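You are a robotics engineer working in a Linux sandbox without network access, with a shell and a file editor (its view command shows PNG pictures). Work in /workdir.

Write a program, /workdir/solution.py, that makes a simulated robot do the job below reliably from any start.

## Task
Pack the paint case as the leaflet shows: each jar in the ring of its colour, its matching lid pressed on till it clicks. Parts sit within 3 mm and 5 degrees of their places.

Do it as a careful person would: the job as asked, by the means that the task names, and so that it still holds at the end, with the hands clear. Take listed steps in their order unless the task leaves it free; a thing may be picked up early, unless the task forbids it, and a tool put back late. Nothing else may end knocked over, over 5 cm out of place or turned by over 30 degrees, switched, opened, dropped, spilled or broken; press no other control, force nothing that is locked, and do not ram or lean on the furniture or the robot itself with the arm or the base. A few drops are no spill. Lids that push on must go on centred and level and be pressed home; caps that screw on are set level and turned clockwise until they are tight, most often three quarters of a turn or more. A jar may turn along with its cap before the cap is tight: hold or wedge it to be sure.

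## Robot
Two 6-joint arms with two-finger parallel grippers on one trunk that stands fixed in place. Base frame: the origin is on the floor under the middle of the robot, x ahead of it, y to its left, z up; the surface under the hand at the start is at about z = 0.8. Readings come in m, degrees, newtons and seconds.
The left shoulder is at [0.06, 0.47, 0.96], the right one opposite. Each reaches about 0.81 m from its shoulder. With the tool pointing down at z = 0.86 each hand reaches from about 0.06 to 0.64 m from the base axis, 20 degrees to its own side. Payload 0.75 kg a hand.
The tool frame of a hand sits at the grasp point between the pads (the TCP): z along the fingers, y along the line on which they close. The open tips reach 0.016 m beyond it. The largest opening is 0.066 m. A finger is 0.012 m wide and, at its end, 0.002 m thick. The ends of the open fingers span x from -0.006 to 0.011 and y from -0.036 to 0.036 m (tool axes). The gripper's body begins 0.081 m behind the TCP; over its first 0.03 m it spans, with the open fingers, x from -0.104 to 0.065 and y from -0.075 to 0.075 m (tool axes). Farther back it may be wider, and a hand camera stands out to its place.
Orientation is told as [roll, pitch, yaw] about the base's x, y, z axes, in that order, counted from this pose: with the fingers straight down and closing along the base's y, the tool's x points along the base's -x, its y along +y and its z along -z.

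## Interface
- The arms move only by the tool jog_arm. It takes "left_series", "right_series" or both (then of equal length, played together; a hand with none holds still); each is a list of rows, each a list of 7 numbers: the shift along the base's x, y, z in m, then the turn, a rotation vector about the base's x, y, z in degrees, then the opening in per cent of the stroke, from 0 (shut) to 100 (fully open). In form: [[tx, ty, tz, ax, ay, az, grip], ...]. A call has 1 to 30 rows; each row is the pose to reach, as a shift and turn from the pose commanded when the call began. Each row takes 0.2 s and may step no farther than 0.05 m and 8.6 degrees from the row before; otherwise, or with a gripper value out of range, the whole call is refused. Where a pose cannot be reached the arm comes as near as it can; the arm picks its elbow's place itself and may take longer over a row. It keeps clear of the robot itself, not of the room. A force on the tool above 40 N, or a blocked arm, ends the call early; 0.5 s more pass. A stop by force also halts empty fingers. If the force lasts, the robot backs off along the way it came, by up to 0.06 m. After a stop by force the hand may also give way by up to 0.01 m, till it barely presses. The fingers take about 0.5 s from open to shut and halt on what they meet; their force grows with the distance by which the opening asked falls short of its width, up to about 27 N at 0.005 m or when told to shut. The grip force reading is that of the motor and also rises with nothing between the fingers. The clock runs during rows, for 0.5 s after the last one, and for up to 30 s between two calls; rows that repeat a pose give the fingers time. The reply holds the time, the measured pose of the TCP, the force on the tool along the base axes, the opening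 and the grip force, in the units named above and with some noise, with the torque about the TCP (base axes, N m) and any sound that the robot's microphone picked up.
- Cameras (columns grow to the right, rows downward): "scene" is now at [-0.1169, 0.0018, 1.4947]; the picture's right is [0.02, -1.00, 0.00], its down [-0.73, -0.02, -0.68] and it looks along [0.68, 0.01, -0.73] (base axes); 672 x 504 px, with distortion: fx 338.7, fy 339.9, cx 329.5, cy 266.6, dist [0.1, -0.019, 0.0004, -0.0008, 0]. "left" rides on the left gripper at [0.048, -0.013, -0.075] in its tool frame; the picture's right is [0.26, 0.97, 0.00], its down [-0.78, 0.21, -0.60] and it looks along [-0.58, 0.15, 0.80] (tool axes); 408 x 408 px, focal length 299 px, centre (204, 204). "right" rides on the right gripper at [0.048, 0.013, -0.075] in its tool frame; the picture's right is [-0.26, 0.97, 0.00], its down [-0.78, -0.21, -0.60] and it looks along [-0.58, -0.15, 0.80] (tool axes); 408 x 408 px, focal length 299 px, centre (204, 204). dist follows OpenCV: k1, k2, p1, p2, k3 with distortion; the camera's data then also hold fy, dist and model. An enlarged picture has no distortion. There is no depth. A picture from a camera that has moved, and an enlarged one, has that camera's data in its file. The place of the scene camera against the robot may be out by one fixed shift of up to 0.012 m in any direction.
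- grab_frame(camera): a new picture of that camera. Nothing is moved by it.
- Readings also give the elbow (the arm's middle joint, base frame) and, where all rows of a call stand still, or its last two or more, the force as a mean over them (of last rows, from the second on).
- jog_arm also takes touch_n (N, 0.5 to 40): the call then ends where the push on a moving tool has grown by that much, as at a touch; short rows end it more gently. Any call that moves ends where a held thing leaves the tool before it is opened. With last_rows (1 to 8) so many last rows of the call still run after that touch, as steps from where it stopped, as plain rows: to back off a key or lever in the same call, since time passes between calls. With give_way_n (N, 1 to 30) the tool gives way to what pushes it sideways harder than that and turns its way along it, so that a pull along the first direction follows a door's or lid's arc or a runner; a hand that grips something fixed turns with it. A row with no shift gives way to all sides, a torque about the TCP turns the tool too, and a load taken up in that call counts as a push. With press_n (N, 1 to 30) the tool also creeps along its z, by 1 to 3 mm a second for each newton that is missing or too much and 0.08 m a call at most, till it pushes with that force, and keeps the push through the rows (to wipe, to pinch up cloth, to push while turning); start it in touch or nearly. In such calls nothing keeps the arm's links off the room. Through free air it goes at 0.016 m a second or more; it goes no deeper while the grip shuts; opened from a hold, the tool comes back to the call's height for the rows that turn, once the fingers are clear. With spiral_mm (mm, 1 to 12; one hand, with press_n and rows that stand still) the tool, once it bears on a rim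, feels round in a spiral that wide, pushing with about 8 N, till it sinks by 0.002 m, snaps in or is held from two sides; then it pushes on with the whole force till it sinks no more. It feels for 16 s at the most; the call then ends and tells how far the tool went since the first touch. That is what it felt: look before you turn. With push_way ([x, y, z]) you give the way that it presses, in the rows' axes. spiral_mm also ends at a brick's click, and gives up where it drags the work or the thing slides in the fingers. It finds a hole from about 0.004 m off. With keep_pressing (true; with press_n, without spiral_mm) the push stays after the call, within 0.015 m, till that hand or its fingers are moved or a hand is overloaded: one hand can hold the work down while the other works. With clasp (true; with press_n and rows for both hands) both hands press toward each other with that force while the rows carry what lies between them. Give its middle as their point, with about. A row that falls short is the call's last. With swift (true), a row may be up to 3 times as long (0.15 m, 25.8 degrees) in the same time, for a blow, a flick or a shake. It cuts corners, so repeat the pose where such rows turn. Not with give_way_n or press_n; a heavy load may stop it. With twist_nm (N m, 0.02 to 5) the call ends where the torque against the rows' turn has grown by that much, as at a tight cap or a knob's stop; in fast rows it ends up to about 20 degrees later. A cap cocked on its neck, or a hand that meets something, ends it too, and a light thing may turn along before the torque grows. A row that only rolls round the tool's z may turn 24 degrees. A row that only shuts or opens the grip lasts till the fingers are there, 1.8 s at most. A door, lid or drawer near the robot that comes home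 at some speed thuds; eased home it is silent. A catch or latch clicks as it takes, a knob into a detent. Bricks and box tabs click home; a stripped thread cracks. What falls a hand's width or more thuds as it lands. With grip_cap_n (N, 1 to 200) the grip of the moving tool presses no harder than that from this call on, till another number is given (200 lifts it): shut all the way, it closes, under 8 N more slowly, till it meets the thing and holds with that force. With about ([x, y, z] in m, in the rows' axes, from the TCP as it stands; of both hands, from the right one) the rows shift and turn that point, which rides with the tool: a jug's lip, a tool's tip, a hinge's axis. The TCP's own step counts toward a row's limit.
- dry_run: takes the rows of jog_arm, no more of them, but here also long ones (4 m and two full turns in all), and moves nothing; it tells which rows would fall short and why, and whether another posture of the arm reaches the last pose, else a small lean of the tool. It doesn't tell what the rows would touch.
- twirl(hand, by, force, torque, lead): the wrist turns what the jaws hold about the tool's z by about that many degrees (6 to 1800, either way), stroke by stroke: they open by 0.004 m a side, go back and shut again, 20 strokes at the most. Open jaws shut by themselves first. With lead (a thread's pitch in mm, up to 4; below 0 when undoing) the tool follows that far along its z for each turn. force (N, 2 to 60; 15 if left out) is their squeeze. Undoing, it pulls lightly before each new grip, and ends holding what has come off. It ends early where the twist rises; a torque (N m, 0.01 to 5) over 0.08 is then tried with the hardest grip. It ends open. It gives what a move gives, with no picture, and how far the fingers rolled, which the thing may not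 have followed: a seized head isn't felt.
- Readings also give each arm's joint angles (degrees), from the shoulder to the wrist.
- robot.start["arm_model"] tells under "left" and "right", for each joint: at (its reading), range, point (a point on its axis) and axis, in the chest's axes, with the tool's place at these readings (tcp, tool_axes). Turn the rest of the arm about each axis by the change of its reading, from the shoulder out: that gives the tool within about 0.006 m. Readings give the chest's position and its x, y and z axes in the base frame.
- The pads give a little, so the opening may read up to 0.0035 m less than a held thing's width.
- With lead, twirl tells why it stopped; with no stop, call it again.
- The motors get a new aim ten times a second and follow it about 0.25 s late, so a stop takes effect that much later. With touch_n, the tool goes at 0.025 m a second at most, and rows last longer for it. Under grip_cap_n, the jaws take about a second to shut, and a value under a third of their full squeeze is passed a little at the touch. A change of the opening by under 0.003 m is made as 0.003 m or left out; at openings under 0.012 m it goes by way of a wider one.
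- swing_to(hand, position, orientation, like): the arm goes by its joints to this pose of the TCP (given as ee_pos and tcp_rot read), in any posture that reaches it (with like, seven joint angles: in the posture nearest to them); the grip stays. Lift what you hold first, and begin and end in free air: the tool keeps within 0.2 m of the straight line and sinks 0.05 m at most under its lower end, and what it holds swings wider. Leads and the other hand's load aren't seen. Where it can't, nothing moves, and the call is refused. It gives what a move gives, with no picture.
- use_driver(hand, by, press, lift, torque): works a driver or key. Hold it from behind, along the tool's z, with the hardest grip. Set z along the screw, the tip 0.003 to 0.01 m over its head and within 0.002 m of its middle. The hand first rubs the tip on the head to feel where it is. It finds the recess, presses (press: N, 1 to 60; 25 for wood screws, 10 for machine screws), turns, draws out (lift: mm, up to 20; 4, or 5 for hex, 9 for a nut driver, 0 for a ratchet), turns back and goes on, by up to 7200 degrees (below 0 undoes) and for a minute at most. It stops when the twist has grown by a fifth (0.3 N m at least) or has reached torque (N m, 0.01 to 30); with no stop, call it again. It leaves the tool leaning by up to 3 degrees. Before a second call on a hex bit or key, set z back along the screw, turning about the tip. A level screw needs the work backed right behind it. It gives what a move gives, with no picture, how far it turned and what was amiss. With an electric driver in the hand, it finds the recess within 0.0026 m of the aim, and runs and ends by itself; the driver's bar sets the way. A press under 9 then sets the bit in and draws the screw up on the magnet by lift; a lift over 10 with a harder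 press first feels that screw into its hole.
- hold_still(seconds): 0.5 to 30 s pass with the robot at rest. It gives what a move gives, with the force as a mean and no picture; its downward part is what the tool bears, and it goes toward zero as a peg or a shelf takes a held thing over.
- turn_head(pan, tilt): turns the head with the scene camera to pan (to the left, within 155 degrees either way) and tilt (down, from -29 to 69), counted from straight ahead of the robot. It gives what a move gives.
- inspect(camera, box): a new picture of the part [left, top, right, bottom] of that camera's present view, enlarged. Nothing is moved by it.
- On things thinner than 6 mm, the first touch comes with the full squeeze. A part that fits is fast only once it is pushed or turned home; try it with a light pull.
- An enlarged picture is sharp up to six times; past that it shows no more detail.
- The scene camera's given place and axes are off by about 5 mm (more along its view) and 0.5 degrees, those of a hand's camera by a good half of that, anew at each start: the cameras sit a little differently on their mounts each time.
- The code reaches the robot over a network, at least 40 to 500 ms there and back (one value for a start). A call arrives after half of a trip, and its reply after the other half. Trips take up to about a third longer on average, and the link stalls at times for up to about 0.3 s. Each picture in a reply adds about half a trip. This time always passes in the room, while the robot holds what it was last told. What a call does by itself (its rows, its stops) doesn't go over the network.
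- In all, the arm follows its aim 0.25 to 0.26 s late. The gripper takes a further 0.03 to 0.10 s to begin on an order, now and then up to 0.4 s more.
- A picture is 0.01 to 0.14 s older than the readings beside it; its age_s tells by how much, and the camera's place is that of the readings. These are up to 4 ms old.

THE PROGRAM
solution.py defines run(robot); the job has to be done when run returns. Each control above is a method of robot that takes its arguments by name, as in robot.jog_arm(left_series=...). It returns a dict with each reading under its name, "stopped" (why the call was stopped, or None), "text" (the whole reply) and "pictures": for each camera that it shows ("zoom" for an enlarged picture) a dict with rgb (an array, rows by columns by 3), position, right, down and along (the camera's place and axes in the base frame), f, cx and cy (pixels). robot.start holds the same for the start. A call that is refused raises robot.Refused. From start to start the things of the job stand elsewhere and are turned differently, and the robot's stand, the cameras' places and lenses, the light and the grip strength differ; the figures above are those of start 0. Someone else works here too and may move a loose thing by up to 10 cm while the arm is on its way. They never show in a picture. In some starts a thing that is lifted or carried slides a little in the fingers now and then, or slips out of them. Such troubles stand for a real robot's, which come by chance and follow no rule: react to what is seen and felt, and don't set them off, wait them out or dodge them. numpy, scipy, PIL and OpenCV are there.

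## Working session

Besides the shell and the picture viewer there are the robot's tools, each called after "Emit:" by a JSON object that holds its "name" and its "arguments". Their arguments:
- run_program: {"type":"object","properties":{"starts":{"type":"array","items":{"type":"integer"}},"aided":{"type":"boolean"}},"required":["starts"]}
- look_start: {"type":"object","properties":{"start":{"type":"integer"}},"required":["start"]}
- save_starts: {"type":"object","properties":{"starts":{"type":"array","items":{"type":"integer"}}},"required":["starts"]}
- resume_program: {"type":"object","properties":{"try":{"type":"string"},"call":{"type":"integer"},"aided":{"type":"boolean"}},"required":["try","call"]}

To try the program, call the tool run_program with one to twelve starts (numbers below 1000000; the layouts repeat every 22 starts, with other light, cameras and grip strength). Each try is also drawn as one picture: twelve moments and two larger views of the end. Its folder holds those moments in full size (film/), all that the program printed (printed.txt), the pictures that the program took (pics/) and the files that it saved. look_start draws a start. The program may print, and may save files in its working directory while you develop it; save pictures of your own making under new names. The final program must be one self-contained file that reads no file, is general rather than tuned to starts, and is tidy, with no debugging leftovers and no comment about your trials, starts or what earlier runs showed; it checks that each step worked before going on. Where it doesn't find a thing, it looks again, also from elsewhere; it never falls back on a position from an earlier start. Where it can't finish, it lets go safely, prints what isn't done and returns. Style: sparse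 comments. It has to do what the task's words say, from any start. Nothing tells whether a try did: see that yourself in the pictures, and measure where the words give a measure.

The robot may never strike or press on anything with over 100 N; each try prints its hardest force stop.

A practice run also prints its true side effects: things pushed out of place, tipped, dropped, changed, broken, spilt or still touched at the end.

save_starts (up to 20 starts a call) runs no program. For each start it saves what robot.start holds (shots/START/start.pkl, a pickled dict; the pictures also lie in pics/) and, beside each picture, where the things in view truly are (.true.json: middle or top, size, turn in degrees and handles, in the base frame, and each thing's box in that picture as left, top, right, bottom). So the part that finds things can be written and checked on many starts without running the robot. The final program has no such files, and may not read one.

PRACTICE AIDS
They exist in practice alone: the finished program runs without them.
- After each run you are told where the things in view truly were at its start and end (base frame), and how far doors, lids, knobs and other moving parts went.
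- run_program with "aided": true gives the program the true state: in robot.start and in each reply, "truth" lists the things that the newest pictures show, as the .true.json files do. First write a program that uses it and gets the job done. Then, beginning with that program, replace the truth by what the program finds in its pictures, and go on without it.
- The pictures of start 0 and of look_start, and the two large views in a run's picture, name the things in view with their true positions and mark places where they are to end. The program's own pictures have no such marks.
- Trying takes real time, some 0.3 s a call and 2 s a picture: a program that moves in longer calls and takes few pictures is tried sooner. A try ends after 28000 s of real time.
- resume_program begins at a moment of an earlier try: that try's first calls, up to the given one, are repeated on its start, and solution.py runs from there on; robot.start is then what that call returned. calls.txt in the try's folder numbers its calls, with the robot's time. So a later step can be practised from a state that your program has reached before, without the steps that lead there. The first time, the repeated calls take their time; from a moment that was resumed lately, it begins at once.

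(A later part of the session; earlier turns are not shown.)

View /tmp/m1.jpg

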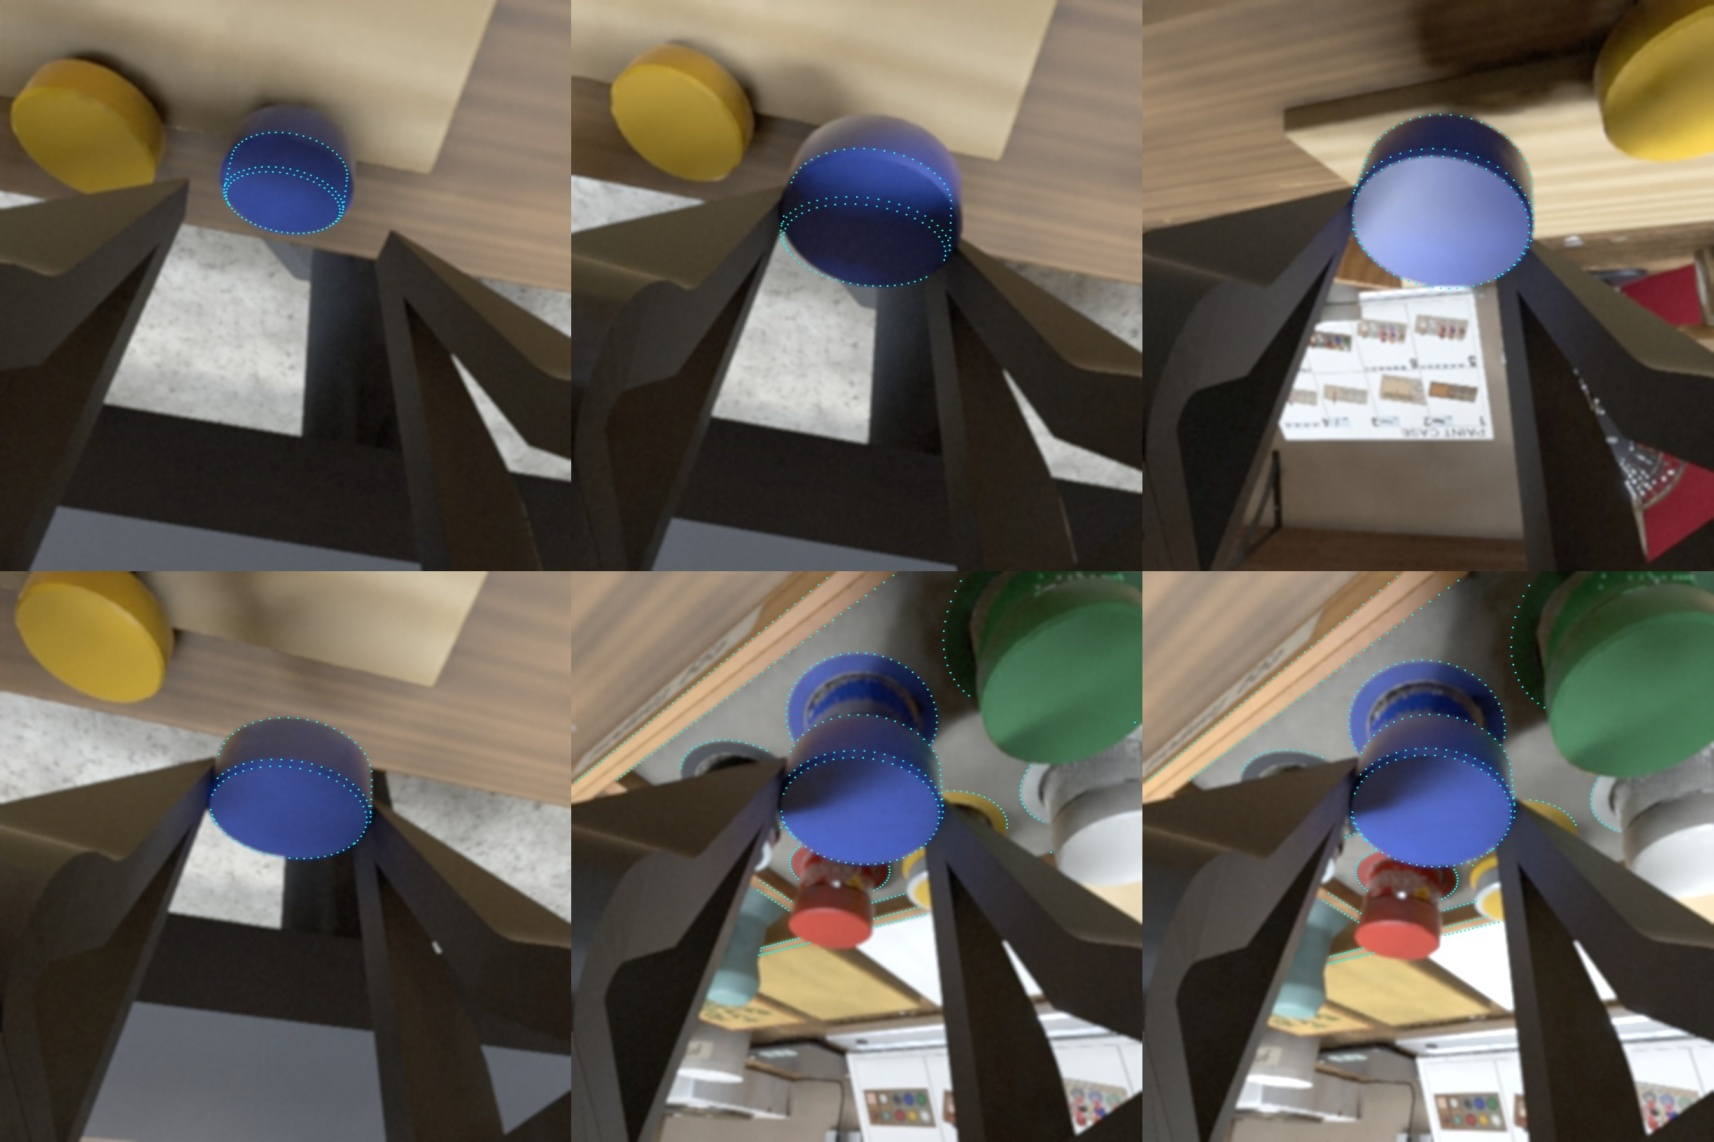

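```bash
cd /workdir && cmp solution.py keep/final_062.py && echo same && python3 -m py_compile solution.py && wc -l solution.py && grep -nE "open\(|pickle|imwrite|\.save\(|truth|np\.load|debug|DEBUG" solution.py | head; grep -nE "^(import|from) " solution.py; grep -nE "#" solution.py | head -40; ls
```

```text
same
2386 solution.py
2:import copy
3:import functools
4:import itertools
6:import cv2
7:import numpy as np
8:from scipy.spatial import ConvexHull, KDTree
21:# ---------------------------------------------------------------- poses
132:# ---------------------------------------------------------------- colours and shapes
134:# hue (middle and half width, degrees), saturation and value ranges
163:    # In glare, a yellow lid turns pale and a black one grey.
320:# The case's frame: x along it toward the compartments, y away from its label; in mm.
431:# A finger in the tool's frame, y counted from its pad: rows of z, least and most x, least and most y.
478:# ---------------------------------------------------------------- pictures
653:        # Of two faces of one stuff, the one that looks upward is the brighter.
798:# ---------------------------------------------------------------- what is believed
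889:# ---------------------------------------------------------------- arms
1055:# ---------------------------------------------------------------- finding things
1154:# ---------------------------------------------------------------- planning
1322:        giving += 3 * ramp(goal[0, 3] - places[:, 0, 3], .05, .2)  # over the table, in case it slips
1337:# ---------------------------------------------------------------- looking and moving
1378:        # Places are kept as the scene camera shows them, so its error is learnt as one in the place of the base.
1496:            least = .46 if thing.name == 'pale divider' and not thing.holder else .3  # it has the table's colour
1531:            roll = 7 if thing.name == 'muller' else 2  # its knob is round
1631:            if thing.kind == 'divider':  # seen edge-on, it is like any strip
1633:            away += .6 * (thing.kind == 'jar' and abs(tilt(B) - 138 * DEG) < 25 * DEG)  # it would tip over
1653:        self.map = None  # two maps at once would take too much memory
1737:# ---------------------------------------------------------------- the job
1742:# Heights above its place at which a part can catch on the way down, in mm.
1816:    # ------------------------------------------------------------ looking
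1850:            if not sightings:  # the first correction is too large for one linear step
1906:    # ------------------------------------------------------------ taking
2067:    # ------------------------------------------------------------ putting
2116:        # Failing those, it is left leaning as low as the hand can get it, to settle by itself.
2169:            # The dark divider's last catch is the notch; a miss there says nothing about the grooves.
2269:    # ------------------------------------------------------------ the whole
__pycache__
build.sh
dev
keep
pics
runs
shots
solution.py
src
start0
```

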